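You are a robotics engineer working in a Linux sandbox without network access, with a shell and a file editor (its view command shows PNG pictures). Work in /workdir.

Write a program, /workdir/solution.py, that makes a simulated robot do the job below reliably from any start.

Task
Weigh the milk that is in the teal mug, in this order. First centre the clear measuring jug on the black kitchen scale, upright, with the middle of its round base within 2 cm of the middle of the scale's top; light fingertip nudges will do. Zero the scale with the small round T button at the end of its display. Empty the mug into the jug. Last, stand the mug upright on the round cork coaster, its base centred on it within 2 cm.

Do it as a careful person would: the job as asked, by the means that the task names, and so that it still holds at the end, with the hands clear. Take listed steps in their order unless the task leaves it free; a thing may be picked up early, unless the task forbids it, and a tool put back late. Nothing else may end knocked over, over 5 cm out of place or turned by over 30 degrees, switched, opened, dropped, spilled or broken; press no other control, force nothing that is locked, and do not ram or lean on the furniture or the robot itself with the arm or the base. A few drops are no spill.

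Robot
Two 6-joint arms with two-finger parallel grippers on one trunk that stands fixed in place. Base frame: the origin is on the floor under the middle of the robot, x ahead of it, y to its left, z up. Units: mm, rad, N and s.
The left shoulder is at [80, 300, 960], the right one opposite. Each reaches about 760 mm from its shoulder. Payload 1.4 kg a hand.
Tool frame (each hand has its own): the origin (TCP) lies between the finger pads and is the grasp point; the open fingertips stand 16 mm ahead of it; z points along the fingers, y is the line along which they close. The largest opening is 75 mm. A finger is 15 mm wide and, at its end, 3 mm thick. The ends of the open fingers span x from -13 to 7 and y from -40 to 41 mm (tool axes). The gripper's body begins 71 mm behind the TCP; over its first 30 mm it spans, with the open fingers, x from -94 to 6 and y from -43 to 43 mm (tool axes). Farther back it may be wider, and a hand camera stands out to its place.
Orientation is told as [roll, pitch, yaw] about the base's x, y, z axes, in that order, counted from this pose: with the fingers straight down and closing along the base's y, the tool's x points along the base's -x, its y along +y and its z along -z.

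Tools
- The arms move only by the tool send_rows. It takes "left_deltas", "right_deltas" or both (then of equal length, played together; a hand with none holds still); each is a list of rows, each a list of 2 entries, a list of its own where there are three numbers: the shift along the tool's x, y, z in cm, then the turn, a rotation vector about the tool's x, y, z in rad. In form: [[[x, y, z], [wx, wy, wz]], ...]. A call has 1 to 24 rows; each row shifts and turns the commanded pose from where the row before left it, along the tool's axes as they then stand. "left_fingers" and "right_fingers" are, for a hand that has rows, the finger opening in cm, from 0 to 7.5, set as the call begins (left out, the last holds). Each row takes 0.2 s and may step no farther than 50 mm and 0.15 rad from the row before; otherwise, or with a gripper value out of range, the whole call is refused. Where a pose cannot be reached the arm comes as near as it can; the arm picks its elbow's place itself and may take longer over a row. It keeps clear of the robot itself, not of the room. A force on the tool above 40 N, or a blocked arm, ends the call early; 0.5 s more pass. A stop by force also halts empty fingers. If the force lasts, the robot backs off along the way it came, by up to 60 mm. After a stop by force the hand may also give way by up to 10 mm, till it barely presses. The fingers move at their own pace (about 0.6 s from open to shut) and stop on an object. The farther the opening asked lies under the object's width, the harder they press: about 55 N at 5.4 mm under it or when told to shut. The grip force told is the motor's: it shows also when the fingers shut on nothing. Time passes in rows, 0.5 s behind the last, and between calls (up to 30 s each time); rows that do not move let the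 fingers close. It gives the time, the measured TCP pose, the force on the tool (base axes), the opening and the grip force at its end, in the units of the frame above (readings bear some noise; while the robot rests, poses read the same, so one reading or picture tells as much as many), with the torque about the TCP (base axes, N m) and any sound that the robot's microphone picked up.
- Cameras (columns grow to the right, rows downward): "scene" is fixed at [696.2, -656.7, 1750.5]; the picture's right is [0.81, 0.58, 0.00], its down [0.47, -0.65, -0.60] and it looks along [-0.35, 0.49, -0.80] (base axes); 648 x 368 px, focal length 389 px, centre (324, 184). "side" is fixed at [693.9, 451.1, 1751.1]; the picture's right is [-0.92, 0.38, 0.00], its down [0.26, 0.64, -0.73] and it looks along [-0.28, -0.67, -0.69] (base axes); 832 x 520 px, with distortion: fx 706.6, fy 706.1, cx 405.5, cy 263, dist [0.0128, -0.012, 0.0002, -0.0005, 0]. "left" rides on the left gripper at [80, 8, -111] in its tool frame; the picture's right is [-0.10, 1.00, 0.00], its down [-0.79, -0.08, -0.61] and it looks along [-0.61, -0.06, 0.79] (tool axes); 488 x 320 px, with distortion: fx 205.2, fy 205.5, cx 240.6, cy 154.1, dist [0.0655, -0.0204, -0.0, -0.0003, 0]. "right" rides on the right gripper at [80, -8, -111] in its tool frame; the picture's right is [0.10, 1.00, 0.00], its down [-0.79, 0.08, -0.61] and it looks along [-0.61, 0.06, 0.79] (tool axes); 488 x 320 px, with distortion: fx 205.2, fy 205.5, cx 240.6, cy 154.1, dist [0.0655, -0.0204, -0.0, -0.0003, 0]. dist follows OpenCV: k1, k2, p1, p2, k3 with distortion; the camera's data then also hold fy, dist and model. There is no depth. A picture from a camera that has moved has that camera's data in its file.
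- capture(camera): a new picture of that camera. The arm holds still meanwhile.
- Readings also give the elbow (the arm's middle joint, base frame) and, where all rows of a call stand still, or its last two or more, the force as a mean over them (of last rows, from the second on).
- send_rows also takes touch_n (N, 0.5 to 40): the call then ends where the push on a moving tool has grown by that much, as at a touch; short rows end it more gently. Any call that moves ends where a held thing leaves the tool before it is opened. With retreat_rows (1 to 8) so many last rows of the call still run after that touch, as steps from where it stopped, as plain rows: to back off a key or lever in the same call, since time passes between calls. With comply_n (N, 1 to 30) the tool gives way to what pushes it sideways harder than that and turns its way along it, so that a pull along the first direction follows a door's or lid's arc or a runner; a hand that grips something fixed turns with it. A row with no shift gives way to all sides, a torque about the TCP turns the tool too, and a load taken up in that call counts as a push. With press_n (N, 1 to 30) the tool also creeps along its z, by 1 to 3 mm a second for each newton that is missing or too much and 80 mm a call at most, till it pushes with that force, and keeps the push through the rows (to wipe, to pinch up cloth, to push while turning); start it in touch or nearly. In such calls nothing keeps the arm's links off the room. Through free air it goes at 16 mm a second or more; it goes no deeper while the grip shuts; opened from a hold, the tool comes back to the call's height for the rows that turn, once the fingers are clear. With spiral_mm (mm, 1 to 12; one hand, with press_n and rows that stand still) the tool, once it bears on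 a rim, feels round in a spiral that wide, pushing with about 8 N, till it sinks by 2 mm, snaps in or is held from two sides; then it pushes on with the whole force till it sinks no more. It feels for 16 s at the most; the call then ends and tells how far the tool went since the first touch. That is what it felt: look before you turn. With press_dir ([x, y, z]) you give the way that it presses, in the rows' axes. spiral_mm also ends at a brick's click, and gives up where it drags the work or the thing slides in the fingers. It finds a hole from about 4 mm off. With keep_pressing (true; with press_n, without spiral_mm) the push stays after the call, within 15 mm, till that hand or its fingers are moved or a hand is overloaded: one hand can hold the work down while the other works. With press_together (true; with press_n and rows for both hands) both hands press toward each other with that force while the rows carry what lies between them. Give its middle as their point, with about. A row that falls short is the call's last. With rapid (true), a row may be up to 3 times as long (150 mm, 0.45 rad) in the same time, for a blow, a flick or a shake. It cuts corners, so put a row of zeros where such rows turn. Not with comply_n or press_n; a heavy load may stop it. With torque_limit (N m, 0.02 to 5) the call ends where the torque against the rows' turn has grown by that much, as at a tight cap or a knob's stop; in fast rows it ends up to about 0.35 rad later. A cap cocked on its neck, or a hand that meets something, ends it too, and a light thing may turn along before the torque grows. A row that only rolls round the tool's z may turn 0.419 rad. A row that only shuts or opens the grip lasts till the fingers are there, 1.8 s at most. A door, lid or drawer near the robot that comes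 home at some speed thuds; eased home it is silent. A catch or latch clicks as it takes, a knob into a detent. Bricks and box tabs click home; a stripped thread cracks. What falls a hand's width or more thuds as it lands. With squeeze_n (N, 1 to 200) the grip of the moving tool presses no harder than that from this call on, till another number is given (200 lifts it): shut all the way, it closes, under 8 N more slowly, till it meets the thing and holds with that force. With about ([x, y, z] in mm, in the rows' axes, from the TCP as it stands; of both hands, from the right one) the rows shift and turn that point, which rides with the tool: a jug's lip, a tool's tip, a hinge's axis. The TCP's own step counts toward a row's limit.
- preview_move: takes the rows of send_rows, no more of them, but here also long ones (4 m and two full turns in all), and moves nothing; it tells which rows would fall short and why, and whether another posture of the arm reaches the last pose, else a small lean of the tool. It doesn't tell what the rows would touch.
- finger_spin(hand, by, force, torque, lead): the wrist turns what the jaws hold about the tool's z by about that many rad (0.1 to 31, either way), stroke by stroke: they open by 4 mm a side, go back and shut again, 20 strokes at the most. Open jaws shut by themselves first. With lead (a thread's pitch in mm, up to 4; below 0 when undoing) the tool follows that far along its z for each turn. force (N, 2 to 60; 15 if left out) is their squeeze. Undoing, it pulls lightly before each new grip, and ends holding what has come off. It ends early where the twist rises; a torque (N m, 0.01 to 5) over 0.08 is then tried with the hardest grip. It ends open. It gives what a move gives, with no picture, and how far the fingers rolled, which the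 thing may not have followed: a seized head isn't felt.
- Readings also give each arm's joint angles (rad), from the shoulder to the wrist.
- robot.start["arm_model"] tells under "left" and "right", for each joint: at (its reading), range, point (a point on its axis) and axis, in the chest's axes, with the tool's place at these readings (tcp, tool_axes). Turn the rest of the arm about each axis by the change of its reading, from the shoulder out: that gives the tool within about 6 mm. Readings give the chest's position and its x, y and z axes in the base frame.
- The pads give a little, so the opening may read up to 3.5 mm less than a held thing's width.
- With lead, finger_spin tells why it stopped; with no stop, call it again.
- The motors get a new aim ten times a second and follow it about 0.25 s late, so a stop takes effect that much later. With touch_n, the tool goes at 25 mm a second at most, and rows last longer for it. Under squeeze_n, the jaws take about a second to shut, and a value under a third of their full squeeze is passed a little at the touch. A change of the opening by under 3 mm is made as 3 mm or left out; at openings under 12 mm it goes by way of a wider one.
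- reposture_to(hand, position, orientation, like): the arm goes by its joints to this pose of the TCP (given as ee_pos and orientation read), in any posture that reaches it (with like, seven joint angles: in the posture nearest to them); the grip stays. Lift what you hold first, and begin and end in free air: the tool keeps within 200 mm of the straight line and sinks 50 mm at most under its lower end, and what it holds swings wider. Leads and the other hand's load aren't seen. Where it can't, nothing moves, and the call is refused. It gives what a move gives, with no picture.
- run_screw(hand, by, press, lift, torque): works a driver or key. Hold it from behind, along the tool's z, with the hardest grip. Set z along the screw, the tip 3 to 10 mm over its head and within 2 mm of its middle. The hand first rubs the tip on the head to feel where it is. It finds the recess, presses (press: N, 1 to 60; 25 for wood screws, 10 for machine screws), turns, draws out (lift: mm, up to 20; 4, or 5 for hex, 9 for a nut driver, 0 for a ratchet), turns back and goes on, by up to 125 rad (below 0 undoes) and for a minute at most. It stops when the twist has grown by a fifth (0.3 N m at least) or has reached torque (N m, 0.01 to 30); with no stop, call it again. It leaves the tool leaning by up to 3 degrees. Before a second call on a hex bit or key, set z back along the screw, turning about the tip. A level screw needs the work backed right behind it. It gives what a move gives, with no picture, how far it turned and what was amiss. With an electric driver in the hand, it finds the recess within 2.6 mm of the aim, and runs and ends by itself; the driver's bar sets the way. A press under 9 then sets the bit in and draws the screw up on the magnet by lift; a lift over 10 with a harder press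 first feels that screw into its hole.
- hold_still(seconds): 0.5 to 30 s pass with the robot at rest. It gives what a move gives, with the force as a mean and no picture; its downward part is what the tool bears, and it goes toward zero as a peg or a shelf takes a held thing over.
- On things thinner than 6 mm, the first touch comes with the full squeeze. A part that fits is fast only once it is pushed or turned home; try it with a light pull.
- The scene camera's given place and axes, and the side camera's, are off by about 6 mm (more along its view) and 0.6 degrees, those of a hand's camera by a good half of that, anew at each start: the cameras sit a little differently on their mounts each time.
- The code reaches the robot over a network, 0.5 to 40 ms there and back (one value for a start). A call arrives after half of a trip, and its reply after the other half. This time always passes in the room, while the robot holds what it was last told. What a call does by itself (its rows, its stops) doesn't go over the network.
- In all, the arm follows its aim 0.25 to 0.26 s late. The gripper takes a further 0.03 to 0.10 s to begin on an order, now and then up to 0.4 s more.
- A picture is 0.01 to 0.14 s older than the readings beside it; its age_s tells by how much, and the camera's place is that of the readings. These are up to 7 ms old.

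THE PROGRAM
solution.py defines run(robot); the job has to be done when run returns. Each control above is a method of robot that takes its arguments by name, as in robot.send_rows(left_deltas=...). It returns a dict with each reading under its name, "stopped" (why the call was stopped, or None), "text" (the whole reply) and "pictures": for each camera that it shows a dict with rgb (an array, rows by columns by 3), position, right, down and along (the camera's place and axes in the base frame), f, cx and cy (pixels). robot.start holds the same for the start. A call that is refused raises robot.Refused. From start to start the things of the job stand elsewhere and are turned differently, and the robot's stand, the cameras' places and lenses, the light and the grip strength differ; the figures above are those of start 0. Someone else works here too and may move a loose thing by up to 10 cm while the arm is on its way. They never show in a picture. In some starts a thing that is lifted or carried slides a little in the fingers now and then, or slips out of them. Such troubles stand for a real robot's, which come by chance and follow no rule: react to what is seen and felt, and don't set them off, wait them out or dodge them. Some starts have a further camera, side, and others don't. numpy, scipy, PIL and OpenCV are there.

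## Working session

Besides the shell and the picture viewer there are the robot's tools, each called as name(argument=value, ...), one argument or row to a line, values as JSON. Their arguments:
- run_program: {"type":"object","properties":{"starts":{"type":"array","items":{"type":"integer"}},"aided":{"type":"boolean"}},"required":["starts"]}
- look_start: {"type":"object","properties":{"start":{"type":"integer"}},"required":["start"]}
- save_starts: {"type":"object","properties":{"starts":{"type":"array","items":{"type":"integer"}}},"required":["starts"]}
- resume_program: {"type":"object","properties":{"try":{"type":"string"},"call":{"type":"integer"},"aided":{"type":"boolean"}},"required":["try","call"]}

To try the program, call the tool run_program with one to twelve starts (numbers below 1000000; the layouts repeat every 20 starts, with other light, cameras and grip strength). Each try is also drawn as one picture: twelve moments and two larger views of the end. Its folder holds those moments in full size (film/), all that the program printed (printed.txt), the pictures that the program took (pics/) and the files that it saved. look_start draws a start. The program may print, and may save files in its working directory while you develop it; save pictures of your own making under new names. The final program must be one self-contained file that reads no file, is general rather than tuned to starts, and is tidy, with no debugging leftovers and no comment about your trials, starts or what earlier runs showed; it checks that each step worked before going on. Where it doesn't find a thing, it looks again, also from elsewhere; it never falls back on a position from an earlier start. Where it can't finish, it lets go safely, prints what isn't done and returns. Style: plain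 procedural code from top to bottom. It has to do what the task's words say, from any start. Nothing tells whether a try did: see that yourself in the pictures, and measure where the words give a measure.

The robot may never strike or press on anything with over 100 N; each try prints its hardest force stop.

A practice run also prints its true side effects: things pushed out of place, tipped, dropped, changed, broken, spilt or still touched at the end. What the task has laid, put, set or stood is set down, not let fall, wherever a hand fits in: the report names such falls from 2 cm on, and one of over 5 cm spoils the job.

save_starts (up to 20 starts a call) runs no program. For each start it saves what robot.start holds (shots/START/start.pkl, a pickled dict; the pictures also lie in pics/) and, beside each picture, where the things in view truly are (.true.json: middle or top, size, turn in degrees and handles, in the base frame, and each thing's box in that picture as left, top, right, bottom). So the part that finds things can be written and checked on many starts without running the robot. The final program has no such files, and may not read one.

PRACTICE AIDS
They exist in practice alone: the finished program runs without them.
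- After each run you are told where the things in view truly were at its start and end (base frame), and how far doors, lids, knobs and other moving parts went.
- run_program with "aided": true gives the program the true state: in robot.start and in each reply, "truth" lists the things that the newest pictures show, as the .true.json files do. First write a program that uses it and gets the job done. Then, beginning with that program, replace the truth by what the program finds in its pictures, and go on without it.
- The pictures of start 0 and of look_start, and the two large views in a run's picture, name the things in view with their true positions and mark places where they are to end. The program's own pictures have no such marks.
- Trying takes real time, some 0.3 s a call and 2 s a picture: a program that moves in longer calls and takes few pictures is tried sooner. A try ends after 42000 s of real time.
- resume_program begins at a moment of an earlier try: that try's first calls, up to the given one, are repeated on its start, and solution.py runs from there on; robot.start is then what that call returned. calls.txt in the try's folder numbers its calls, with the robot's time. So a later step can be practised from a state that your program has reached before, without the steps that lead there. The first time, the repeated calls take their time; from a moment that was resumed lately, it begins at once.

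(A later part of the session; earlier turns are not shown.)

run_program(
  starts=[0,1,2,3,5,6,7,8,10,11,15,19],
  aided=true,
)

```text
start 0: the program ran to its end; ended at 21 s after 18 calls; force stops 0; side effects: none; picture: runs/006_start0/film.png
truly, at the start (base frame, mm): measuring jug middle [538.0, -80.0, 1010.0], turned 90.0 degrees; kitchen scale middle [500.0, -50.0, 929.0], turned -90.0 degrees; kitchen scale tare button middle [414.0, -105.0, 939.0], slid to -0.0 (shut 0.0, open 2.0); mug middle [671.0, -333.0, 968.0], turned 90.0 degrees; coaster middle [455.0, -448.0, 923.0], turned -10.0 degrees; jerky pouch middle [465.0, -705.0, 1020.0], turned -180.0 degrees; mints pouch middle [450.0, -750.0, 1017.0], turned -180.0 degrees; wooden catch-all bowl middle [465.0, -750.0, 970.0], turned 90.0 degrees; baking cabinet drawer middle [582.0, 385.0, 774.0], slid to 0.0 (shut 0.0, open 385.0); trail mix pouch middle [485.0, -795.0, 1035.0], turned -180.0 degrees; linen cabinet top drawer middle [582.0, -460.0, 774.0], slid to 0.0 (shut 0.0, open 385.0); sponge middle [660.0, 60.0, 934.0]
truly, at the end (base frame, mm): measuring jug middle [538.0, -80.0, 1010.0], turned 90.0 degrees; kitchen scale middle [500.0, -50.0, 929.0], turned -90.0 degrees; kitchen scale tare button middle [414.0, -105.0, 939.0], slid to -0.0 (shut 0.0, open 2.0); mug middle [671.0, -333.0, 968.0], turned 90.0 degrees; coaster middle [455.0, -448.0, 923.0], turned -10.0 degrees; bowl middle [750.0, -180.0, 951.0], turned 90.0 degrees; pepper jar cap middle [875.0, -320.0, 1008.0], turned 150.0 degrees; pepper jar middle [875.0, -320.0, 966.0], turned 150.0 degrees; salt jar cap middle [880.0, -250.0, 1008.0], turned 130.0 degrees; salt jar middle [880.0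, -250.0, 966.0], turned 130.0 degrees; spoon middle [771.0, -40.0, 923.0], turned 98.0 degrees; sponge middle [660.0, 60.0, 934.0]; jar candle middle [760.0, -695.0, 973.0], turned -170.0 degrees; candle lid middle [760.0, -695.0, 1028.0], turned -170.0 degrees
truly, parts that move: kitchen scale tare button slides from 0 (shut) to 2 (open) mm: -0 at the start, -0 to -0 on the way, -0 at the end; baking cabinet drawer slides from 0 (shut) to 385 (open) mm: 0 at the start, 0 to 0 on the way, 0 at the end; linen cabinet top drawer slides from 0 (shut) to 385 (open) mm: 0 at the start, 0 to 0 on the way, 0 at the end
  1.9 l L1         [ 327.8   62.7 1049.8] err [-2.2  2.7 -0.2] rot [-0.01  0.21  0.05] F [-1.0, 1.7, -1.1] gap 75.0 0.1 []
  4.5 l L2         [ 435.9    1.1 1068.9] err [-0.11  1.1   4.69] rot [-0.45 -0.19 -0.26] F [1.9, -1.5, 3.4] gap 40.0 0.0 []
  5.6 l L3         [ 493.1    2.1 1041.5] err [-3.18  2.1   1.64] rot [ 0.04 -0.01  0.11] F [-3.7, 1.4, 0.6] gap 40.0 0.1 []
  8.3 l back       [ 300.6  248.8 1057.5] err [ 0.6 -1.2 -2.5] rot [0.36 0.19 0.17] F [-2.9, -0.6, -3.8] gap 75.0 0.0 []
 11.0 r R2         [ 337.1 -121.9 1045.4] err [-2.9 -1.9  0.4] rot [-0.08  0.2  -0.17] F [-0.1, -1.0, -1.7] gap 75.0 0.1 []
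 12.7 r R3         [ 388.6 -114.5  991.8] err [-0.33  2.2  -0.71] rot [ 0.05  0.59 -0.2 ] F [3.5, 2.5, 2.4] gap 0.0 42.3 []
 14.2 r up         [ 344.4 -139.6 1077.5] err [ 0.47  0.1  -5.01] rot [-0.2   0.22  0.3 ] F [0.7, 0.1, -4.5] gap 74.5 0.1 []
 16.5 r R6         [ 374.7 -446.4 1075.8] err [-0.3  1.6  0.8] rot [ 0.27 -0.51 -0.02] F [-6.9, 3.9, -6.6] gap 74.5 0.1 []
 18.9 r R4         [ 530.7 -312.8 1053.4] err [-0.3 -0.8  3.4] rot [ 0.21 -0.67 -0.02] F [-10.4, -0.6, -6.4] gap 74.5 0.1 []
 20.6 r R5         [ 629.9 -283.3  999.5] err [ 0.83 -1.3  -1.73] rot [0.06 0.39 0.1 ] F [8.5, -0.6, 1.7] gap 30.0 0.0 []

start 1: the program ran to its end; ended at 22 s after 18 calls; force stops 0; side effects: none; picture: runs/006_start1/film.png
truly, at the start (base frame, mm): measuring jug middle [538.0, -80.0, 1010.0], turned 90.0 degrees; kitchen scale middle [500.0, -50.0, 929.0], turned -90.0 degrees; kitchen scale tare button middle [414.0, -105.0, 939.0], slid to -0.0 (shut 0.0, open 2.0); mug middle [516.0, -273.0, 968.0], turned 90.0 degrees; coaster middle [478.0, -481.0, 923.0], turned 88.0 degrees; jerky pouch middle [465.0, -705.0, 1020.0], turned -180.0 degrees; mints pouch middle [450.0, -750.0, 1017.0], turned -180.0 degrees; wooden catch-all bowl middle [465.0, -750.0, 970.0], turned 90.0 degrees; baking cabinet drawer middle [582.0, 385.0, 774.0], slid to 0.0 (shut 0.0, open 385.0); trail mix pouch middle [485.0, -795.0, 1035.0], turned -180.0 degrees; linen cabinet top drawer middle [582.0, -460.0, 774.0], slid to 0.0 (shut 0.0, open 385.0); sponge middle [660.0, 60.0, 934.0]
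truly, at the end (base frame, mm): measuring jug middle [538.0, -80.0, 1010.0], turned 90.0 degrees; kitchen scale middle [500.0, -50.0, 929.0], turned -90.0 degrees; kitchen scale tare button middle [414.0, -105.0, 939.0], slid to -0.0 (shut 0.0, open 2.0); mug middle [516.0, -273.0, 968.0], turned 90.0 degrees; coaster middle [478.0, -481.0, 923.0], turned 88.0 degrees; bowl middle [750.0, -180.0, 951.0], turned 90.0 degrees; spoon middle [771.0, -40.0, 923.0], turned 98.0 degrees; sponge middle [660.0, 60.0, 934.0]; salt jar cap middle [880.0, -250.0, 1008.0], turned 130.0 degrees; salt jar middle [880.0, -250.0, 966.0], turned 130.0 degrees; pepper jar cap middle [875.0, -320.0, 1008.0], turned 150.0 degrees; pepper jar middle [875.0, -320.0, 966.0], turned 150.0 degrees
truly, parts that move: kitchen scale tare button slides from 0 (shut) to 2 (open) mm: -0 at the start, -0 to -0 on the way, -0 at the end; baking cabinet drawer slides from 0 (shut) to 385 (open) mm: 0 at the start, 0 to 0 on the way, 0 at the end; linen cabinet top drawer slides from 0 (shut) to 385 (open) mm: 0 at the start, 0 to 0 on the way, 0 at the end
  1.9 l L1         [ 327.    62.  1050.8] err [-3.   2.   0.8] rot [ 0.2   0.35 -0.02] F [-2.1, 3.3, -4.5] gap 75.0 0.1 []
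  4.5 l L2         [ 436.4    1.  1067.9] err [0.39 1.   3.69] rot [-0.34 -0.18  0.07] F [0.6, -1.2, 2.1] gap 40.0 0.0 []
  5.7 l L3         [ 491.4    0.7 1038.8] err [-4.88  0.7  -1.06] rot [0.45 0.1  0.31] F [-5.0, 4.2, -2.5] gap 40.0 0.0 []
  8.4 l back       [ 300.4  250.5 1055. ] err [ 0.4  0.5 -5. ] rot [0.47 0.48 0.22] F [-1.0, -2.2, -3.2] gap 75.0 0.1 []
 11.1 r R2         [ 337.8 -121.4 1046. ] err [-2.2 -1.4  1. ] rot [0.32 0.24 0.11] F [-5.3, -4.5, -5.6] gap 75.0 0.0 []
 12.9 r R3         [ 388.2 -114.5  992.1] err [-0.73  2.2  -0.41] rot [-0.32  0.29  0.05] F [3.0, 3.2, 2.3] gap 0.0 36.0 []
 14.4 r up         [ 344.6 -137.9 1076.6] err [ 0.67  1.8  -5.91] rot [-0.09  0.4   0.29] F [-0.7, -1.2, -3.4] gap 75.0 0.1 []
 16.9 r R6         [ 397.4 -478.3 1074.5] err [-0.6  2.7 -0.5] rot [-0.1  -0.27  0.07] F [-6.2, 3.3, -6.0] gap 75.0 0.0 []
 19.7 r R4         [ 374.8 -252.5 1049.7] err [-1.2 -0.5 -0.3] rot [-0.16  0.    0.28] F [-4.4, -0.2, -4.1] gap 75.0 0.1 []
 21.6 r R5         [ 474.1 -221.3 1002.8] err [0.03 0.7  1.57] rot [ 0.28 -0.18 -0.14] F [3.1, 0.6, 1.5] gap 30.2 0.0 []

start 2: the program ran to its end; ended at 22 s after 18 calls; force stops 0; side effects: measuring jug is still touched; picture: runs/006_start2/film.png
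truly, at the start (base frame, mm): measuring jug middle [538.0, -80.0, 1010.0], turned 90.0 degrees; kitchen scale middle [500.0, -50.0, 929.0], turned -90.0 degrees; kitchen scale tare button middle [414.0, -105.0, 939.0], slid to -0.0 (shut 0.0, open 2.0); mug middle [573.0, -248.0, 968.0], turned 90.0 degrees; coaster middle [478.0, -478.0, 923.0], turned -180.0 degrees; jerky pouch middle [465.0, -705.0, 1020.0], turned -180.0 degrees; mints pouch middle [450.0, -750.0, 1017.0], turned -180.0 degrees; wooden catch-all bowl middle [465.0, -750.0, 970.0], turned 90.0 degrees; baking cabinet drawer middle [582.0, 385.0, 774.0], slid to 0.0 (shut 0.0, open 385.0); trail mix pouch middle [485.0, -795.0, 1035.0], turned -180.0 degrees; linen cabinet top drawer middle [582.0, -460.0, 774.0], slid to 0.0 (shut 0.0, open 385.0); sponge middle [660.0, 60.0, 934.0]
truly, at the end (base frame, mm): measuring jug middle [539.0, -79.0, 1010.0], turned 91.0 degrees; kitchen scale middle [500.0, -50.0, 929.0], turned -90.0 degrees; kitchen scale tare button middle [414.0, -105.0, 939.0], slid to -0.0 (shut 0.0, open 2.0); mug middle [573.0, -248.0, 968.0], turned 90.0 degrees; coaster middle [478.0, -478.0, 923.0], turned -180.0 degrees; bowl middle [750.0, -180.0, 951.0], turned 90.0 degrees; spoon middle [771.0, -40.0, 923.0], turned 98.0 degrees; sponge middle [660.0, 60.0, 934.0]; salt jar cap middle [880.0, -250.0, 1008.0], turned 130.0 degrees; salt jar middle [880.0, -250.0, 966.0], turned 130.0 degrees; pepper jar cap middle [875.0, -320.0, 1008.0], turned 150.0 degrees; pepper jar middle [875.0, -320.0, 966.0], turned 150.0 degrees
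truly, parts that move: kitchen scale tare button slides from 0 (shut) to 2 (open) mm: -0 at the start, -0 to -0 on the way, -0 at the end; baking cabinet drawer slides from 0 (shut) to 385 (open) mm: 0 at the start, 0 to 0 on the way, 0 at the end; linen cabinet top drawer slides from 0 (shut) to 385 (open) mm: 0 at the start, 0 to 0 on the way, 0 at the end
  1.9 l L1         [ 327.9   62.1 1050.7] err [-2.1  2.1  0.7] rot [-0.13  0.54  0.18] F [-4.9, 4.6, -3.6] gap 75.1 0.0 []
  4.6 l L2         [ 435.2    1.  1068.5] err [-0.81  1.    4.29] rot [-0.43 -0.01  0.03] F [2.4, -1.5, 2.9] gap 40.0 0.0 []
  5.7 l L3         [ 492.3    3.  1040.2] err [-3.98  3.    0.34] rot [0.15 0.1  0.26] F [-4.9, 4.4, -1.6] gap 40.0 0.0 []
  8.5 l back       [ 301.6  250.1 1057.8] err [ 1.6  0.1 -2.2] rot [0.1  0.48 0.45] F [1.3, -2.1, -1.5] gap 75.1 0.1 []
 11.3 r R2         [ 338.6 -122.5 1046.3] err [-1.4 -2.5  1.3] rot [0.23 0.02 0.06] F [-7.0, -4.5, -4.8] gap 75.1 0.1 []
 13.1 r R3         [ 387.8 -115.8  991.1] err [-1.13  0.9  -1.41] rot [-0.24  0.71  0.06] F [0.9, 2.4, 1.5] gap 0.0 37.7 []
 14.6 r up         [ 344.9 -138.  1076.8] err [ 0.97  1.7  -5.71] rot [-0.12  0.26  0.15] F [0.9, -0.9, -2.7] gap 75.1 0.1 []
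 17.1 r R6         [ 398.  -475.7 1075.9] err [0.  2.3 0.9] rot [ 0.   -0.61  0.52] F [-6.4, 3.7, -5.4] gap 75.1 0.0 []
 20.1 r R4         [ 431.8 -226.7 1051.1] err [-1.2  0.3  1.1] rot [-0.11 -0.51  0.25] F [-7.5, -0.9, -4.7] gap 75.1 0.1 []
 22.1 r R5         [ 532.8 -198.4 1001.2] err [ 1.73 -1.4  -0.03] rot [ 0.34 -0.01 -0.16] F [6.1, 0.4, 2.4] gap 29.7 0.1 []

start 3: the program ran to its end; ended at 25 s after 20 calls; force stops 0; side effects: none; picture: runs/006_start3/film.png
truly, at the start (base frame, mm): measuring jug middle [588.0, -130.0, 1010.0], turned 90.0 degrees; kitchen scale middle [550.0, -100.0, 929.0], turned -90.0 degrees; kitchen scale tare button middle [464.0, -155.0, 939.0], slid to -0.0 (shut 0.0, open 2.0); mug middle [533.0, -301.0, 968.0], turned 90.0 degrees; coaster middle [434.0, -539.0, 923.0], turned -17.0 degrees; baking cabinet drawer middle [632.0, 335.0, 774.0], slid to 0.0 (shut 0.0, open 385.0); linen cabinet top drawer middle [632.0, -510.0, 774.0], slid to 0.0 (shut 0.0, open 385.0)
truly, at the end (base frame, mm): measuring jug middle [588.0, -130.0, 1010.0], turned 90.0 degrees; kitchen scale middle [550.0, -100.0, 929.0], turned -90.0 degrees; kitchen scale tare button middle [464.0, -155.0, 939.0], slid to -0.0 (shut 0.0, open 2.0); mug middle [533.0, -301.0, 968.0], turned 90.0 degrees; coaster middle [434.0, -539.0, 923.0], turned -17.0 degrees; bowl middle [800.0, -230.0, 951.0], turned 90.0 degrees; sponge middle [710.0, 10.0, 934.0]; spoon middle [821.0, -90.0, 923.0], turned 98.0 degrees; salt jar cap middle [930.0, -300.0, 1008.0], turned 130.0 degrees; salt jar middle [930.0, -300.0, 966.0], turned 130.0 degrees
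truly, parts that move: kitchen scale tare button slides from 0 (shut) to 2 (open) mm: -0 at the start, -0 to -0 on the way, -0 at the end; baking cabinet drawer slides from 0 (shut) to 385 (open) mm: 0 at the start, 0 to 0 on the way, 0 at the end; linen cabinet top drawer slides from 0 (shut) to 385 (open) mm: 0 at the start, 0 to 0 on the way, 0 at the end
  1.8 r up         [ 305.5 -300.  1018.5] err [ 0.1  0.2 -1.5] rot [-0.    0.06  0.11] F [-4.3, -0.7, -3.4] gap 75.2 0.0 []
  3.5 l up         [ 304.2  300.9 1016.4] err [-1.4 -0.5 -3.6] rot [0.06 0.63 0.06] F [-3.8, 1.0, -3.8] gap 75.2 0.1 []
  5.8 l L1         [ 378.7   11.1 1048.9] err [-1.3  1.1 -1.1] rot [-0.58  0.07  0.3 ] F [-7.7, 8.5, -7.6] gap 75.2 0.1 []
  8.3 l L2         [ 486.4  -47.7 1071.3] err [0.39 2.3  7.09] rot [-0.7  -0.31  0.14] F [0.2, 1.0, 1.1] gap 40.0 0.1 []
  9.5 l L3         [ 544.1  -48.1 1039.7] err [-2.18  1.9  -0.16] rot [0.26 0.16 0.35] F [-5.1, 7.2, -2.9] gap 40.0 0.1 []
 12.6 l back       [ 301.3  247.6 1061.2] err [ 1.3 -2.4  1.2] rot [ 0.   -0.38  0.4 ] F [1.9, -2.9, 1.4] gap 75.2 0.1 []
 14.2 r R2         [ 388.5 -171.3 1043.6] err [-1.5 -1.3 -1.4] rot [-0.08  0.51 -0.37] F [-6.9, -3.0, -4.8] gap 75.2 0.0 []
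 15.9 r R3         [ 438.7 -165.3  991.2] err [-0.23  1.4  -1.31] rot [-0.36  0.59 -0.16] F [4.2, 3.0, 1.3] gap 0.0 35.7 []
 17.4 r up         [ 395.9 -188.5 1076.6] err [ 1.97  1.2  -5.91] rot [-0.36  0.59 -0.1 ] F [1.0, 1.8, -2.6] gap 74.4 0.2 []
 20.3 r R6         [ 353.9 -535.8 1076.4] err [-0.1  3.2  1.4] rot [ 0.   -0.27  0.29] F [-4.9, 4.8, -6.0] gap 74.4 0.2 []
 23.3 r R4         [ 391.9 -279.1 1050.4] err [-1.1  0.9  0.4] rot [-0.37 -0.51  0.26] F [-7.6, 0.8, -6.7] gap 74.4 0.1 []
 25.3 r R5         [ 491.8 -249.9 1007.6] err [0.73 0.1  6.37] rot [ 0.16 -0.3   0.24] F [0.0, -0.2, 2.1] gap 29.6 0.0 []

start 5: the program ran to its end; ended at 23 s after 18 calls; force stops 0; side effects: none; picture: runs/006_start5/film.png
truly, at the start (base frame, mm): measuring jug middle [538.0, -180.0, 1010.0], turned 90.0 degrees; kitchen scale middle [500.0, -150.0, 929.0], turned -90.0 degrees; kitchen scale tare button middle [414.0, -205.0, 939.0], slid to -0.0 (shut 0.0, open 2.0); mug middle [535.0, -419.0, 968.0], turned 90.0 degrees; coaster middle [379.0, -484.0, 923.0], turned -42.0 degrees; jerky pouch middle [465.0, -805.0, 1020.0], turned -180.0 degrees; mints pouch middle [450.0, -850.0, 1017.0], turned -180.0 degrees; linen cabinet top drawer middle [582.0, -560.0, 774.0], slid to 0.0 (shut 0.0, open 385.0)
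truly, at the end (base frame, mm): measuring jug middle [538.0, -180.0, 1010.0], turned 90.0 degrees; kitchen scale middle [500.0, -150.0, 929.0], turned -90.0 degrees; kitchen scale tare button middle [414.0, -205.0, 939.0], slid to -0.0 (shut 0.0, open 2.0); mug middle [535.0, -419.0, 968.0], turned 90.0 degrees; coaster middle [379.0, -484.0, 923.0], turned -42.0 degrees; bowl middle [750.0, -280.0, 951.0], turned 90.0 degrees; spoon middle [771.0, -140.0, 923.0], turned 98.0 degrees; sponge middle [660.0, -40.0, 934.0]; pepper jar cap middle [875.0, -420.0, 1008.0], turned 150.0 degrees; pepper jar middle [875.0, -420.0, 966.0], turned 150.0 degrees; salt jar cap middle [880.0, -350.0, 1008.0], turned 130.0 degrees; salt jar middle [880.0, -350.0, 966.0], turned 130.0 degrees; jerky pouch middle [465.0, -805.0, 1020.0], turned -180.0 degrees
truly, parts that move: kitchen scale tare button slides from 0 (shut) to 2 (open) mm: -0 at the start, -0 to -0 on the way, -0 at the end; linen cabinet top drawer slides from 0 (shut) to 385 (open) mm: 0 at the start, 0 to 0 on the way, 0 at the end; baking cabinet drawer slides from 0 (shut) to 385 (open) mm: 0 at the start, 0 to 0 on the way, 0 at the end
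  3.5 l L1         [ 329.3  -39.7 1052.2] err [-0.7  0.3  2.2] rot [-0.2  -0.13 -0.13] F [-5.4, 7.9, -6.9] gap 75.1 0.1 []
  6.1 l L2         [ 434.4  -97.4 1070.2] err [-1.61  2.6   5.99] rot [-0.54  0.1  -0.01] F [0.1, 0.4, 0.9] gap 40.0 0.0 []
  7.2 l L3         [ 493.6  -97.5 1042.6] err [-2.68  2.5   2.74] rot [ 0.06 -0.12  0.39] F [-6.0, 8.4, -3.3] gap 40.0 0.1 []
 10.6 l back       [ 303.2  250.3 1059.5] err [ 3.2  0.3 -0.5] rot [ 0.26 -0.21  0.64] F [2.3, -1.4, 0.7] gap 75.1 0.0 []
 12.7 r R2         [ 337.3 -221.  1044.9] err [-2.7 -1.  -0.1] rot [-0.04  0.4   0.03] F [-4.3, -2.0, -4.3] gap 75.1 0.1 []
 14.7 r R3         [ 388.4 -215.4  992.4] err [-0.53  1.3  -0.11] rot [-0.21  0.66 -0.05] F [4.9, 1.9, 2.9] gap 0.0 38.7 []
 16.2 r up         [ 345.2 -239.1 1078.1] err [ 1.27  0.6  -4.41] rot [-0.13  0.57 -0.07] F [0.3, 1.8, -4.7] gap 74.8 0.0 []
 18.3 r R6         [ 299.2 -482.1 1074.1] err [ 0.2  1.9 -0.9] rot [ 0.27 -0.17  0.1 ] F [-0.2, 1.9, -2.5] gap 74.8 0.1 []
 20.5 r R4         [ 393.8 -398.4 1049.7] err [-1.2 -0.4 -0.3] rot [ 0.21 -0.28 -0.15] F [-4.7, 1.1, -5.1] gap 74.8 0.0 []
 22.6 r R5         [ 492.6 -369.8  999.6] err [-0.47 -1.8  -1.63] rot [-0.28  0.62 -0.26] F [4.8, -1.6, 2.7] gap 30.2 0.0 []

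start 6: the program ran to its end; ended at 24 s after 20 calls; force stops 0; side effects: none; picture: runs/006_start6/film.png
truly, at the start (base frame, mm): measuring jug middle [688.0, -30.0, 1010.0], turned 90.0 degrees; kitchen scale middle [650.0, 0.0, 929.0], turned -90.0 degrees; kitchen scale tare button middle [564.0, -55.0, 939.0], slid to -0.0 (shut 0.0, open 2.0); mug middle [630.0, -314.0, 968.0], turned 90.0 degrees; coaster middle [509.0, -360.0, 923.0], turned 5.0 degrees; baking cabinet drawer middle [732.0, 435.0, 774.0], slid to 0.0 (shut 0.0, open 385.0)
truly, at the end (base frame, mm): measuring jug middle [688.0, -30.0, 1010.0], turned 90.0 degrees; kitchen scale middle [650.0, 0.0, 929.0], turned -90.0 degrees; kitchen scale tare button middle [564.0, -55.0, 939.0], slid to -0.0 (shut 0.0, open 2.0); mug middle [630.0, -314.0, 968.0], turned 90.0 degrees; coaster middle [509.0, -360.0, 923.0], turned 5.0 degrees; bowl middle [900.0, -130.0, 951.0], turned 90.0 degrees; jerky pouch middle [615.0, -655.0, 1020.0], turned -180.0 degrees; spoon middle [921.0, 10.0, 923.0], turned 98.0 degrees; mints pouch middle [600.0, -700.0, 1017.0], turned -180.0 degrees; wooden catch-all bowl middle [615.0, -700.0, 970.0], turned 90.0 degrees; pepper jar cap middle [1025.0, -270.0, 1008.0], turned 150.0 degrees; sponge middle [810.0, 110.0, 934.0]; pepper jar middle [1025.0, -270.0, 966.0], turned 150.0 degrees; salt jar cap middle [1030.0, -200.0, 1008.0], turned 130.0 degrees
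truly, parts that move: kitchen scale tare button slides from 0 (shut) to 2 (open) mm: -0 at the start, -0 to -0 on the way, -0 at the end; baking cabinet drawer slides from 0 (shut) to 385 (open) mm: 0 at the start, 0 to 0 on the way, 0 at the end; linen cabinet top drawer slides from 0 (shut) to 385 (open) mm: 0 at the start, 0 to 0 on the way, 0 at the end
  1.8 r up         [ 304.8 -298.2 1019. ] err [-0.6 -0.2 -1. ] rot [0. 0. 0.] F [-1.1, 0.9, -2.0] gap 74.9 0.1 []
  3.7 l up         [ 310.4  299.4 1016.6] err [ 0.4 -0.1 -3.4] rot [ 0.01  0.57 -0.11] F [1.0, 0.8, -2.0] gap 74.9 0.0 []
  5.8 l L1         [ 480.8  112.8 1052.6] err [0.8 2.8 2.6] rot [ 0.13 -0.19  0.53] F [-9.1, 4.5, -6.5] gap 74.9 0.1 []
  8.4 l L2         [ 586.2   52.1 1072.9] err [0.19 2.1  8.69] rot [-0.48 -0.59 -0.19] F [1.3, 0.0, 2.8] gap 39.9 0.1 []
  9.5 l L3         [ 644.    48.7 1044.9] err [-2.28 -1.3   5.04] rot [-0.58 -0.71  0.23] F [-11.9, 6.1, -3.8] gap 39.9 0.0 []
 12.7 l back       [ 303.1  249.1 1061.1] err [ 3.1 -0.9  1.1] rot [ 0.16 -0.61  0.25] F [3.5, -1.1, 4.1] gap 74.9 0.0 []
 15.1 r R2         [ 489.   -71.6 1051.1] err [-1.  -1.6  6.1] rot [ 0.49 -0.02 -0.14] F [-9.0, -5.9, -6.8] gap 74.9 0.2 []
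 16.3 r R3         [538.3 -64.9 989.1] err [-0.63  1.8  -3.41] rot [-0.06  0.53 -0.26] F [6.7, 4.7, 3.3] gap 0.0 40.6 []
 17.8 r up         [ 494.5  -87.2 1073.9] err [ 0.57  2.5  -8.61] rot [-0.19  0.6   0.06] F [-1.2, -1.4, -4.4] gap 74.5 0.1 []
 19.9 r R6         [ 427.3 -359.3 1073.5] err [-1.7  0.7 -1.5] rot [ 0.11 -0.34 -0.48] F [-7.0, 1.5, -5.6] gap 74.5 0.1 []
 22.1 r R4         [ 488.1 -294.1 1052.6] err [-1.9 -1.1  2.6] rot [-0.11 -0.51 -0.04] F [-8.0, 0.3, -5.8] gap 74.5 0.0 []
 24.1 r R5         [ 588.6 -264.1 1000.4] err [ 0.53 -1.1  -0.83] rot [-0.19  0.39 -0.12] F [6.0, 0.7, 1.5] gap 29.7 0.1 []

start 7: the program ran to its end; ended at 25 s after 20 calls; force stops 0; side effects: none; picture: runs/006_start7/film.png
truly, at the start (base frame, mm): measuring jug middle [638.0, -80.0, 1010.0], turned 90.0 degrees; kitchen scale middle [600.0, -50.0, 929.0], turned -90.0 degrees; kitchen scale tare button middle [514.0, -105.0, 939.0], slid to -0.0 (shut 0.0, open 2.0); mug middle [554.0, -281.0, 968.0], turned 90.0 degrees; coaster middle [688.0, -449.0, 923.0], turned -150.0 degrees; baking cabinet drawer middle [682.0, 385.0, 774.0], slid to 0.0 (shut 0.0, open 385.0); linen cabinet top drawer middle [682.0, -460.0, 774.0], slid to 0.0 (shut 0.0, open 385.0)
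truly, at the end (base frame, mm): measuring jug middle [638.0, -80.0, 1010.0], turned 90.0 degrees; kitchen scale middle [600.0, -50.0, 929.0], turned -90.0 degrees; kitchen scale tare button middle [514.0, -105.0, 939.0], slid to -0.0 (shut 0.0, open 2.0); mug middle [554.0, -281.0, 968.0], turned 90.0 degrees; coaster middle [688.0, -449.0, 923.0], turned -150.0 degrees; bowl middle [850.0, -180.0, 951.0], turned 90.0 degrees; spoon middle [871.0, -40.0, 923.0], turned 98.0 degrees; sponge middle [760.0, 60.0, 934.0]
truly, parts that move: kitchen scale tare button slides from 0 (shut) to 2 (open) mm: -0 at the start, -0 to -0 on the way, -0 at the end; baking cabinet drawer slides from 0 (shut) to 385 (open) mm: 0 at the start, 0 to 0 on the way, 0 at the end; linen cabinet top drawer slides from 0 (shut) to 385 (open) mm: 0 at the start, 0 to 0 on the way, 0 at the end
  1.8 r up         [ 307.2 -298.2 1017.4] err [ 0.3  0.  -2.6] rot [-0.    0.4  -0.11] F [-2.1, 1.0, -3.1] gap 74.9 0.0 []
  3.5 l up         [ 308.4  303.4 1016.9] err [ 0.2  0.4 -3.1] rot [-0.    0.52  0.06] F [-0.5, -0.2, -2.6] gap 74.9 0.0 []
  5.6 l L1         [ 429.1   59.9 1053. ] err [-0.9 -0.1  3. ] rot [-0.65 -0.2   0.56] F [-7.1, 5.2, -5.6] gap 74.9 0.0 []
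  8.2 l L2         [ 535.     2.1 1072.4] err [-1.01  2.1   8.19] rot [-0.23 -0.3  -0.3 ] F [-0.9, 3.4, 2.0] gap 39.9 0.1 []
  9.3 l L3         [ 594.9    0.1 1045. ] err [-1.38  0.1   5.14] rot [-0.63 -0.65  0.12] F [-8.2, 6.3, -3.6] gap 39.9 0.0 []
 12.5 l back       [ 302.9  249.2 1062. ] err [ 2.9 -0.8  2. ] rot [ 0.1  -0.32  0.16] F [-1.7, -1.5, -1.9] gap 74.9 0.1 []
 14.4 r R2         [ 440.  -119.7 1048.3] err [0.  0.3 3.3] rot [ 0.35 -0.16 -0.3 ] F [-9.1, -4.3, -6.1] gap 74.9 0.0 []
 16.0 r R3         [ 489.2 -116.6  988.2] err [ 0.27  0.1  -4.31] rot [-0.24  0.52 -0.42] F [2.8, 0.0, 0.9] gap 0.0 40.2 []
 17.5 r up         [ 444.1 -138.  1075.7] err [ 0.17  1.7  -6.81] rot [-0.4   0.57 -0.31] F [-0.3, 1.1, -2.4] gap 74.9 0.2 []
 20.4 r R6         [ 608.1 -447.6 1080.8] err [0.1 1.4 5.8] rot [-0.36 -0.71 -0.27] F [-2.2, 0.2, -2.0] gap 74.9 0.0 []
 23.4 r R4         [ 412.9 -261.  1050.1] err [-1.1 -1.   0.1] rot [-0.21 -0.4   0.21] F [-8.0, -1.4, -5.3] gap 74.9 0.0 []
 25.4 r R5         [ 511.3 -230.3 1003.2] err [-0.77 -0.3   1.97] rot [0.34 0.1  0.01] F [3.3, -0.3, 3.0] gap 30.4 0.0 []

start 8: the program ran to its end; ended at 22 s after 18 calls; force stops 0; side effects: measuring jug is still touched; picture: runs/006_start8/film.png
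truly, at the start (base frame, mm): measuring jug middle [538.0, -30.0, 1010.0], turned 90.0 degrees; kitchen scale middle [500.0, 0.0, 929.0], turned -90.0 degrees; kitchen scale tare button middle [414.0, -55.0, 939.0], slid to -0.0 (shut 0.0, open 2.0); mug middle [598.0, -197.0, 968.0], turned 90.0 degrees; coaster middle [483.0, -403.0, 923.0], turned 96.0 degrees; jerky pouch middle [465.0, -655.0, 1020.0], turned -180.0 degrees; mints pouch middle [450.0, -700.0, 1017.0], turned -180.0 degrees; wooden catch-all bowl middle [465.0, -700.0, 970.0], turned 90.0 degrees; trail mix pouch middle [485.0, -745.0, 1035.0], turned -180.0 degrees; baking cabinet drawer middle [582.0, 435.0, 774.0], slid to 0.0 (shut 0.0, open 385.0); sponge middle [660.0, 110.0, 934.0]; linen cabinet top drawer middle [582.0, -410.0, 774.0], slid to 0.0 (shut 0.0, open 385.0)
truly, at the end (base frame, mm): measuring jug middle [541.0, -25.0, 1010.0], turned 95.0 degrees; kitchen scale middle [500.0, 0.0, 929.0], turned -90.0 degrees; kitchen scale tare button middle [414.0, -55.0, 939.0], slid to -0.0 (shut 0.0, open 2.0); mug middle [598.0, -197.0, 968.0], turned 90.0 degrees; coaster middle [483.0, -403.0, 923.0], turned 96.0 degrees; bowl middle [750.0, -130.0, 951.0], turned 90.0 degrees; spoon middle [771.0, 10.0, 923.0], turned 98.0 degrees; sponge middle [660.0, 110.0, 934.0]; salt jar cap middle [880.0, -200.0, 1008.0], turned 130.0 degrees; salt jar middle [880.0, -200.0, 966.0], turned 130.0 degrees; pepper jar cap middle [875.0, -270.0, 1008.0], turned 150.0 degrees; pepper jar middle [875.0, -270.0, 966.0], turned 150.0 degrees
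truly, parts that move: kitchen scale tare button slides from 0 (shut) to 2 (open) mm: -0 at the start, -0 to -0 on the way, -0 at the end; baking cabinet drawer slides from 0 (shut) to 385 (open) mm: 0 at the start, 0 to 0 on the way, 0 at the end; linen cabinet top drawer slides from 0 (shut) to 385 (open) mm: 0 at the start, 0 to 0 on the way, 0 at the end
  1.8 l L1         [ 326.1  111.9 1049.1] err [-3.9  1.9 -0.9] rot [0.14 0.45 0.05] F [0.4, -0.6, -0.8] gap 75.1 0.1 []
  4.3 l L2         [ 435.6   52.  1067.8] err [-0.41  2.    3.59] rot [-0.64 -0.02 -0.22] F [-2.6, 4.0, -0.9] gap 40.0 0.0 []
  5.5 l L3         [ 492.5   51.9 1037.8] err [-3.78  1.9  -2.06] rot [-0.    0.22  0.17] F [-5.9, 4.6, -3.1] gap 40.0 0.1 []
  8.0 l back       [ 302.2  251.4 1056.9] err [ 2.2  1.4 -3.1] rot [0.26 0.31 0.12] F [1.8, -1.5, 0.6] gap 75.1 0.2 []
 11.0 r R2         [ 339.5  -73.2 1045.4] err [-0.5 -3.2  0.4] rot [ 0.16  0.05 -0.07] F [1.2, 1.5, 0.4] gap 75.1 0.1 []
 12.8 r R3         [388.8 -65.6 991.1] err [-0.13  1.1  -1.41] rot [0.2  0.66 0.02] F [4.6, 4.9, 3.1] gap 0.0 45.2 []
 14.4 r up         [ 346.8  -90.2 1076.6] err [ 2.87 -0.5  -5.91] rot [-0.33  0.41 -0.02] F [0.8, -0.2, -2.0] gap 74.8 0.0 []
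 16.9 r R6         [ 400.7 -402.8 1075.9] err [-2.3  0.2  0.9] rot [-0.   -0.17 -0.29] F [-5.6, 2.8, -5.2] gap 74.8 0.1 []
 19.7 r R4         [ 456.  -176.2 1052.9] err [-2.  -0.2  2.9] rot [ 0.   -0.63  0.29] F [-9.1, -3.1, -6.4] gap 74.8 0.0 []
 21.6 r R5         [ 559.  -149.5 1003.9] err [ 2.93 -3.5   2.67] rot [ 0.43 -0.24 -0.82] F [5.7, 0.8, 1.9] gap 30.7 0.0 []

start 10: the program ran to its end; ended at 23 s after 20 calls; force stops 0; side effects: none; picture: runs/006_start10/film.png
truly, at the start (base frame, mm): measuring jug middle [688.0, -30.0, 1010.0], turned 90.0 degrees; kitchen scale middle [650.0, 0.0, 929.0], turned -90.0 degrees; kitchen scale tare button middle [564.0, -55.0, 939.0], slid to -0.0 (shut 0.0, open 2.0); mug middle [700.0, -359.0, 968.0], turned 90.0 degrees; coaster middle [523.0, -317.0, 923.0], turned 133.0 degrees; linen cabinet top drawer middle [732.0, -410.0, 774.0], slid to 0.0 (shut 0.0, open 385.0); baking cabinet drawer middle [732.0, 435.0, 774.0], slid to 0.0 (shut 0.0, open 385.0); jerky pouch middle [615.0, -655.0, 1020.0], turned -180.0 degrees
truly, at the end (base frame, mm): measuring jug middle [688.0, -30.0, 1010.0], turned 90.0 degrees; kitchen scale middle [650.0, 0.0, 929.0], turned -90.0 degrees; kitchen scale tare button middle [564.0, -55.0, 939.0], slid to -0.0 (shut 0.0, open 2.0); mug middle [700.0, -359.0, 968.0], turned 90.0 degrees; coaster middle [523.0, -317.0, 923.0], turned 133.0 degrees; bowl middle [900.0, -130.0, 951.0], turned 90.0 degrees; jerky pouch middle [615.0, -655.0, 1020.0], turned -180.0 degrees; pepper jar cap middle [1025.0, -270.0, 1008.0], turned 150.0 degrees; pepper jar middle [1025.0, -270.0, 966.0], turned 150.0 degrees; mints pouch middle [600.0, -700.0, 1017.0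], turned -180.0 degrees; salt jar cap middle [1030.0, -200.0, 1008.0], turned 130.0 degrees; wooden catch-all bowl middle [615.0, -700.0, 970.0], turned 90.0 degrees; salt jar middle [1030.0, -200.0, 966.0], turned 130.0 degrees; spoon middle [921.0, 10.0, 923.0], turned 98.0 degrees; candle lid middle [910.0, -645.0, 1028.0], turned -170.0 degrees; jar candle middle [910.0, -645.0, 973.0], turned -170.0 degrees
truly, parts that move: kitchen scale tare button slides from 0 (shut) to 2 (open) mm: -0 at the start, -0 to -0 on the way, -0 at the end; linen cabinet top drawer slides from 0 (shut) to 385 (open) mm: 0 at the start, 0 to 0 on the way, 0 at the end; baking cabinet drawer slides from 0 (shut) to 385 (open) mm: 0 at the start, 0 to 0 on the way, 0 at the end
  1.9 r up         [ 309.6 -297.4 1016.3] err [-0.4  0.  -3.7] rot [-0.01  0.63  0.  ] F [1.5, 0.7, -0.7] gap 75.0 0.0 []
  3.9 l up         [ 308.4  299.3 1015.9] err [-1.6 -0.1 -4.1] rot [ 0.01  0.86 -0.06] F [-1.4, 0.6, -4.0] gap 75.0 0.1 []
  6.0 l L1         [ 476.9  114.3 1050.6] err [-3.1  4.3  0.6] rot [0.05 0.52 0.8 ] F [-3.3, 1.5, -2.3] gap 75.0 0.0 []
  8.6 l L2         [ 586.2   52.2 1069.9] err [0.19 2.2  5.69] rot [-0.15 -0.18 -0.26] F [-2.0, 2.2, 0.9] gap 40.0 0.1 []
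  9.8 l L3         [ 646.6   50.4 1046.1] err [0.32 0.4  6.24] rot [-0.59 -0.42  0.4 ] F [-9.7, 5.4, -3.3] gap 40.0 0.1 []
 12.9 l back       [ 304.7  247.7 1061.2] err [ 4.7 -2.3  1.2] rot [ 0.16 -0.5   0.19] F [2.2, -1.2, 3.2] gap 75.0 0.0 []
 15.2 r R2         [ 488.4  -69.5 1045.7] err [-1.6  0.5  0.7] rot [ 0.44  0.52 -0.34] F [-9.6, -6.0, -7.0] gap 75.0 0.1 []
 16.4 r R3         [540.9 -66.5 988.9] err [ 1.97  0.2  -3.61] rot [-0.34  0.73 -0.36] F [3.8, 2.5, 1.9] gap 0.0 36.5 []
 17.9 r up         [ 495.1  -89.3 1073.8] err [ 1.17  0.4  -8.71] rot [-0.46  0.79 -0.16] F [-1.1, -0.2, -4.1] gap 74.8 0.2 []
 19.8 r R6         [ 441.9 -316.5 1074.9] err [-1.1  0.5 -0.1] rot [ 0.11 -0.28 -0.48] F [-1.7, 0.0, -1.2] gap 74.8 0.0 []
 21.6 r R4         [ 558.1 -338.  1053.4] err [-1.9  0.   3.4] rot [ 0.2  -0.2  -0.29] F [-8.6, 1.3, -4.7] gap 74.8 0.3 []
 23.1 r R5         [ 658.3 -311.4 1002.8] err [ 0.23 -3.4   1.57] rot [-0.22 -0.07  0.24] F [-2.8, -1.0, 0.5] gap 30.4 0.0 []

start 11: the program ran to its end; ended at 20 s after 18 calls; force stops 0; side effects: none; picture: runs/006_start11/film.png
truly, at the start (base frame, mm): measuring jug middle [538.0, -80.0, 1010.0], turned 90.0 degrees; kitchen scale middle [500.0, -50.0, 929.0], turned -90.0 degrees; kitchen scale tare button middle [414.0, -105.0, 939.0], slid to -0.0 (shut 0.0, open 2.0); mug middle [614.0, -324.0, 968.0], turned 90.0 degrees; coaster middle [509.0, -286.0, 923.0], turned 92.0 degrees; jerky pouch middle [465.0, -705.0, 1020.0], turned -180.0 degrees; mints pouch middle [450.0, -750.0, 1017.0], turned -180.0 degrees; wooden catch-all bowl middle [465.0, -750.0, 970.0], turned 90.0 degrees; baking cabinet drawer middle [582.0, 385.0, 774.0], slid to 0.0 (shut 0.0, open 385.0);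 trail mix pouch middle [485.0, -795.0, 1035.0], turned -180.0 degrees; linen cabinet top drawer middle [582.0, -460.0, 774.0], slid to 0.0 (shut 0.0, open 385.0); sponge middle [660.0, 60.0, 934.0]
truly, at the end (base frame, mm): measuring jug middle [538.0, -80.0, 1010.0], turned 90.0 degrees; kitchen scale middle [500.0, -50.0, 929.0], turned -90.0 degrees; kitchen scale tare button middle [414.0, -105.0, 939.0], slid to -0.0 (shut 0.0, open 2.0); mug middle [614.0, -324.0, 968.0], turned 90.0 degrees; coaster middle [509.0, -286.0, 923.0], turned 92.0 degrees; bowl middle [750.0, -180.0, 951.0], turned 90.0 degrees; spoon middle [771.0, -40.0, 923.0], turned 98.0 degrees; pepper jar cap middle [875.0, -320.0, 1008.0], turned 150.0 degrees; pepper jar middle [875.0, -320.0, 966.0], turned 150.0 degrees; salt jar cap middle [880.0, -250.0, 1008.0], turned 130.0 degrees; salt jar middle [880.0, -250.0, 966.0], turned 130.0 degrees; sponge middle [660.0, 60.0, 934.0]; jerky pouch middle [465.0, -705.0, 1020.0], turned -180.0 degrees
truly, parts that move: kitchen scale tare button slides from 0 (shut) to 2 (open) mm: -0 at the start, -0 to -0 on the way, -0 at the end; baking cabinet drawer slides from 0 (shut) to 385 (open) mm: 0 at the start, 0 to 0 on the way, 0 at the end; linen cabinet top drawer slides from 0 (shut) to 385 (open) mm: 0 at the start, 0 to 0 on the way, 0 at the end
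  1.9 l L1         [ 327.9   61.8 1049. ] err [-2.1  1.8 -1. ] rot [-0.33  0.39  0.03] F [-4.9, 5.2, -3.9] gap 75.0 0.1 []
  4.5 l L2         [ 434.     2.1 1070.8] err [-2.01  2.1   6.59] rot [-0.54  0.1  -0.12] F [-2.1, 2.9, 0.5] gap 39.9 0.0 []
  5.6 l L3         [ 490.8    2.8 1041.9] err [-5.48  2.8   2.04] rot [ 0.   -0.12  0.  ] F [-6.3, 5.9, -2.3] gap 39.9 0.1 []
  8.3 l back       [ 299.2  251.8 1057. ] err [-0.8  1.8 -3. ] rot [0.36 0.31 0.4 ] F [1.0, -2.3, 0.3] gap 75.0 0.1 []
 11.0 r R2         [ 334.9 -119.7 1045.9] err [-5.1  0.3  0.9] rot [0.28 0.35 0.33] F [-5.1, -3.7, -4.5] gap 75.0 0.0 []
 12.8 r R3         [ 388.9 -115.9  991.7] err [-0.03  0.8  -0.81] rot [-0.09  0.4  -0.11] F [4.2, 3.8, 2.9] gap 0.0 45.9 []
 14.4 r up         [ 346.2 -139.8 1077. ] err [ 2.27 -0.1  -5.51] rot [-0.34  0.53  0.02] F [-2.2, -2.4, -4.6] gap 74.8 0.0 []
 15.9 r R6         [ 430.  -286.9 1078. ] err [ 1.  -0.9  3. ] rot [ 0.22 -0.4   0.08] F [-8.0, -0.2, -5.9] gap 74.8 0.1 []
 18.0 r R4         [ 473.7 -302.8 1052.3] err [-0.3  0.2  2.3] rot [ 0.  -0.4  0. ] F [-7.3, -0.3, -5.7] gap 74.8 0.1 []
 19.9 r R5         [ 574.  -272.3  998.2] err [ 1.93  0.7  -3.03] rot [0.06 0.33 0.27] F [8.5, -0.4, 1.6] gap 29.8 0.0 []

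start 15: the program ran to its end; ended at 21 s after 18 calls; force stops 0; side effects: none; picture: runs/006_start15/film.png
truly, at the start (base frame, mm): measuring jug middle [538.0, -180.0, 1010.0], turned 90.0 degrees; kitchen scale middle [500.0, -150.0, 929.0], turned -90.0 degrees; kitchen scale tare button middle [414.0, -205.0, 939.0], slid to -0.0 (shut 0.0, open 2.0); mug middle [540.0, -464.0, 968.0], turned 90.0 degrees; coaster middle [396.0, -468.0, 923.0], turned -121.0 degrees; baking cabinet drawer middle [582.0, 285.0, 774.0], slid to 0.0 (shut 0.0, open 385.0); jerky pouch middle [465.0, -805.0, 1020.0], turned -180.0 degrees; mints pouch middle [450.0, -850.0, 1017.0], turned -180.0 degrees; linen cabinet top drawer middle [582.0, -560.0, 774.0], slid to 0.0 (shut 0.0, open 385.0)
truly, at the end (base frame, mm): measuring jug middle [538.0, -180.0, 1010.0], turned 90.0 degrees; kitchen scale middle [500.0, -150.0, 929.0], turned -90.0 degrees; kitchen scale tare button middle [414.0, -205.0, 939.0], slid to -0.0 (shut 0.0, open 2.0); mug middle [540.0, -464.0, 968.0], turned 90.0 degrees; coaster middle [396.0, -468.0, 923.0], turned -121.0 degrees; bowl middle [750.0, -280.0, 951.0], turned 90.0 degrees; spoon middle [771.0, -140.0, 923.0], turned 98.0 degrees; pepper jar cap middle [875.0, -420.0, 1008.0], turned 150.0 degrees; pepper jar middle [875.0, -420.0, 966.0], turned 150.0 degrees; jerky pouch middle [465.0, -805.0, 1020.0], turned -180.0 degrees; salt jar cap middle [880.0, -350.0, 1008.0], turned 130.0 degrees; salt jar middle [880.0, -350.0, 966.0], turned 130.0 degrees; sponge middle [660.0, -40.0, 934.0]; mints pouch middle [450.0, -850.0, 1017.0], turned -180.0 degrees; wooden catch-all bowl middle [465.0, -850.0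, 970.0], turned 90.0 degrees
truly, parts that move: kitchen scale tare button slides from 0 (shut) to 2 (open) mm: -0 at the start, -0 to -0 on the way, -0 at the end; baking cabinet drawer slides from 0 (shut) to 385 (open) mm: 0 at the start, 0 to 0 on the way, 0 at the end; linen cabinet top drawer slides from 0 (shut) to 385 (open) mm: 0 at the start, 0 to 0 on the way, 0 at the end
  2.5 l L1         [ 330.6  -36.7 1050.6] err [0.6 3.3 0.6] rot [-0.34  0.55 -0.  ] F [-4.6, 7.6, -5.8] gap 75.0 0.1 []
  5.3 l L2         [ 435.3  -97.7 1071.7] err [-0.71  2.3   7.49] rot [-0.79 -0.2   0.04] F [-2.4, 5.7, -1.8] gap 40.0 0.1 []
  6.4 l L3         [ 491.5  -97.  1043.4] err [-4.78  3.    3.54] rot [ 0.04 -0.01  0.22] F [-2.1, 1.6, -0.3] gap 40.0 0.1 []
  9.7 l back       [ 303.5  249.  1059.9] err [ 3.5 -1.  -0.1] rot [0.1  0.08 0.28] F [1.2, -2.4, 1.2] gap 75.0 0.1 []
 11.8 r R2         [ 336.5 -222.  1043.6] err [-3.5 -2.  -1.4] rot [0.07 0.57 0.07] F [1.6, 0.6, 1.2] gap 75.0 0.1 []
 13.6 r R3         [ 387.9 -216.   991. ] err [-1.03  0.7  -1.51] rot [-0.33  0.6  -0.35] F [4.4, 0.6, 2.7] gap 0.0 39.6 []
 15.1 r up         [ 344.4 -239.7 1078.2] err [ 0.47 -0.   -4.31] rot [-0.04  0.29 -0.4 ] F [0.0, 1.8, -4.1] gap 74.8 0.1 []
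 17.0 r R6         [ 315.8 -465.8 1074. ] err [-0.2  2.2 -1. ] rot [ 0.16 -0.51 -0.06] F [-3.9, 4.0, -5.9] gap 74.8 0.0 []
 19.1 r R4         [ 398.2 -443.1 1051.1] err [-1.8 -0.1  1.1] rot [-0.11 -0.4  -0.27] F [-4.7, 1.2, -2.7] gap 74.8 0.1 []
 21.1 r R5         [ 497.6 -415.6  997.9] err [-0.47 -2.6  -3.33] rot [-0.16  0.74 -0.24] F [0.2, -0.5, 0.0] gap 30.5 0.0 []

start 19: the program ran to its end; ended at 22 s after 18 calls; force stops 0; side effects: none; picture: runs/006_start19/film.png
truly, at the start (base frame, mm): measuring jug middle [538.0, -80.0, 1010.0], turned 90.0 degrees; kitchen scale middle [500.0, -50.0, 929.0], turned -90.0 degrees; kitchen scale tare button middle [414.0, -105.0, 939.0], slid to -0.0 (shut 0.0, open 2.0); mug middle [532.0, -267.0, 968.0], turned 90.0 degrees; coaster middle [550.0, -430.0, 923.0], turned -93.0 degrees; jerky pouch middle [465.0, -705.0, 1020.0], turned -180.0 degrees; mints pouch middle [450.0, -750.0, 1017.0], turned -180.0 degrees; wooden catch-all bowl middle [465.0, -750.0, 970.0], turned 90.0 degrees; baking cabinet drawer middle [582.0, 385.0, 774.0], slid to 0.0 (shut 0.0, open 385.0); trail mix pouch middle [485.0, -795.0, 1035.0], turned -180.0 degrees; linen cabinet top drawer middle [582.0, -460.0, 774.0], slid to 0.0 (shut 0.0, open 385.0); sponge middle [660.0, 60.0, 934.0]
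truly, at the end (base frame, mm): measuring jug middle [538.0, -80.0, 1010.0], turned 90.0 degrees; kitchen scale middle [500.0, -50.0, 929.0], turned -90.0 degrees; kitchen scale tare button middle [414.0, -105.0, 939.0], slid to -0.0 (shut 0.0, open 2.0); mug middle [532.0, -267.0, 968.0], turned 90.0 degrees; coaster middle [550.0, -430.0, 923.0], turned -93.0 degrees; bowl middle [750.0, -180.0, 951.0], turned 90.0 degrees; spoon middle [771.0, -40.0, 923.0], turned 98.0 degrees; sponge middle [660.0, 60.0, 934.0]; salt jar cap middle [880.0, -250.0, 1008.0], turned 130.0 degrees; salt jar middle [880.0, -250.0, 966.0], turned 130.0 degrees; pepper jar cap middle [875.0, -320.0, 1008.0], turned 150.0 degrees; pepper jar middle [875.0, -320.0, 966.0], turned 150.0 degrees
truly, parts that move: kitchen scale tare button slides from 0 (shut) to 2 (open) mm: -0 at the start, -0 to -0 on the way, -0 at the end; baking cabinet drawer slides from 0 (shut) to 385 (open) mm: 0 at the start, 0 to 0 on the way, 0 at the end; linen cabinet top drawer slides from 0 (shut) to 385 (open) mm: 0 at the start, 0 to 0 on the way, 0 at the end
  1.9 l L1         [ 326.7   61.5 1049.7] err [-3.3  1.5 -0.3] rot [-0.04  0.69 -0.22] F [-3.2, 3.6, -4.2] gap 74.9 0.1 []
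  4.5 l L2         [ 436.2    2.2 1068.4] err [0.19 2.2  4.19] rot [-0.75  0.09 -0.03] F [1.5, -1.1, 3.5] gap 40.0 0.1 []
  5.7 l L3         [ 491.8    0.6 1040.8] err [-4.48  0.6   0.94] rot [0.3  0.1  0.17] F [-4.1, 3.9, -0.3] gap 40.0 0.2 []
  8.4 l back       [ 301.5  248.2 1059.6] err [ 1.5 -1.8 -0.4] rot [ 0.16 -0.21  0.47] F [-0.3, -0.4, -1.0] gap 74.9 0.1 []
 11.1 r R2         [ 336.7 -119.3 1044.9] err [-3.3  0.7 -0.1] rot [-0.18  0.16  0.26] F [-4.6, -3.9, -4.8] gap 74.9 0.1 []
 12.9 r R3         [ 389.  -115.4  991.8] err [ 0.07  1.3  -0.71] rot [-0.19  0.6  -0.11] F [3.2, 3.8, 2.6] gap 0.0 41.3 []
 14.4 r up         [ 344.2 -139.2 1075.7] err [ 0.27  0.5  -6.81] rot [-0.17  0.36  0.27] F [-0.3, -1.1, -3.5] gap 74.9 0.2 []
 17.0 r R6         [ 467.6 -428.9 1076.4] err [-2.4  1.1  1.4] rot [ 0.16 -0.32 -0.1 ] F [-8.5, 5.1, -7.1] gap 74.9 0.0 []
 19.6 r R4         [ 390.  -246.5 1049.9] err [-2.  -0.5 -0.1] rot [-0.16 -0.11  0.06] F [-6.6, -1.0, -4.7] gap 74.9 0.0 []
 21.5 r R5         [ 491.7 -214.4 1004.2] err [1.63 1.6  2.97] rot [ 0.5  -0.18 -0.03] F [4.7, 0.5, 2.9] gap 30.2 0.1 []
```

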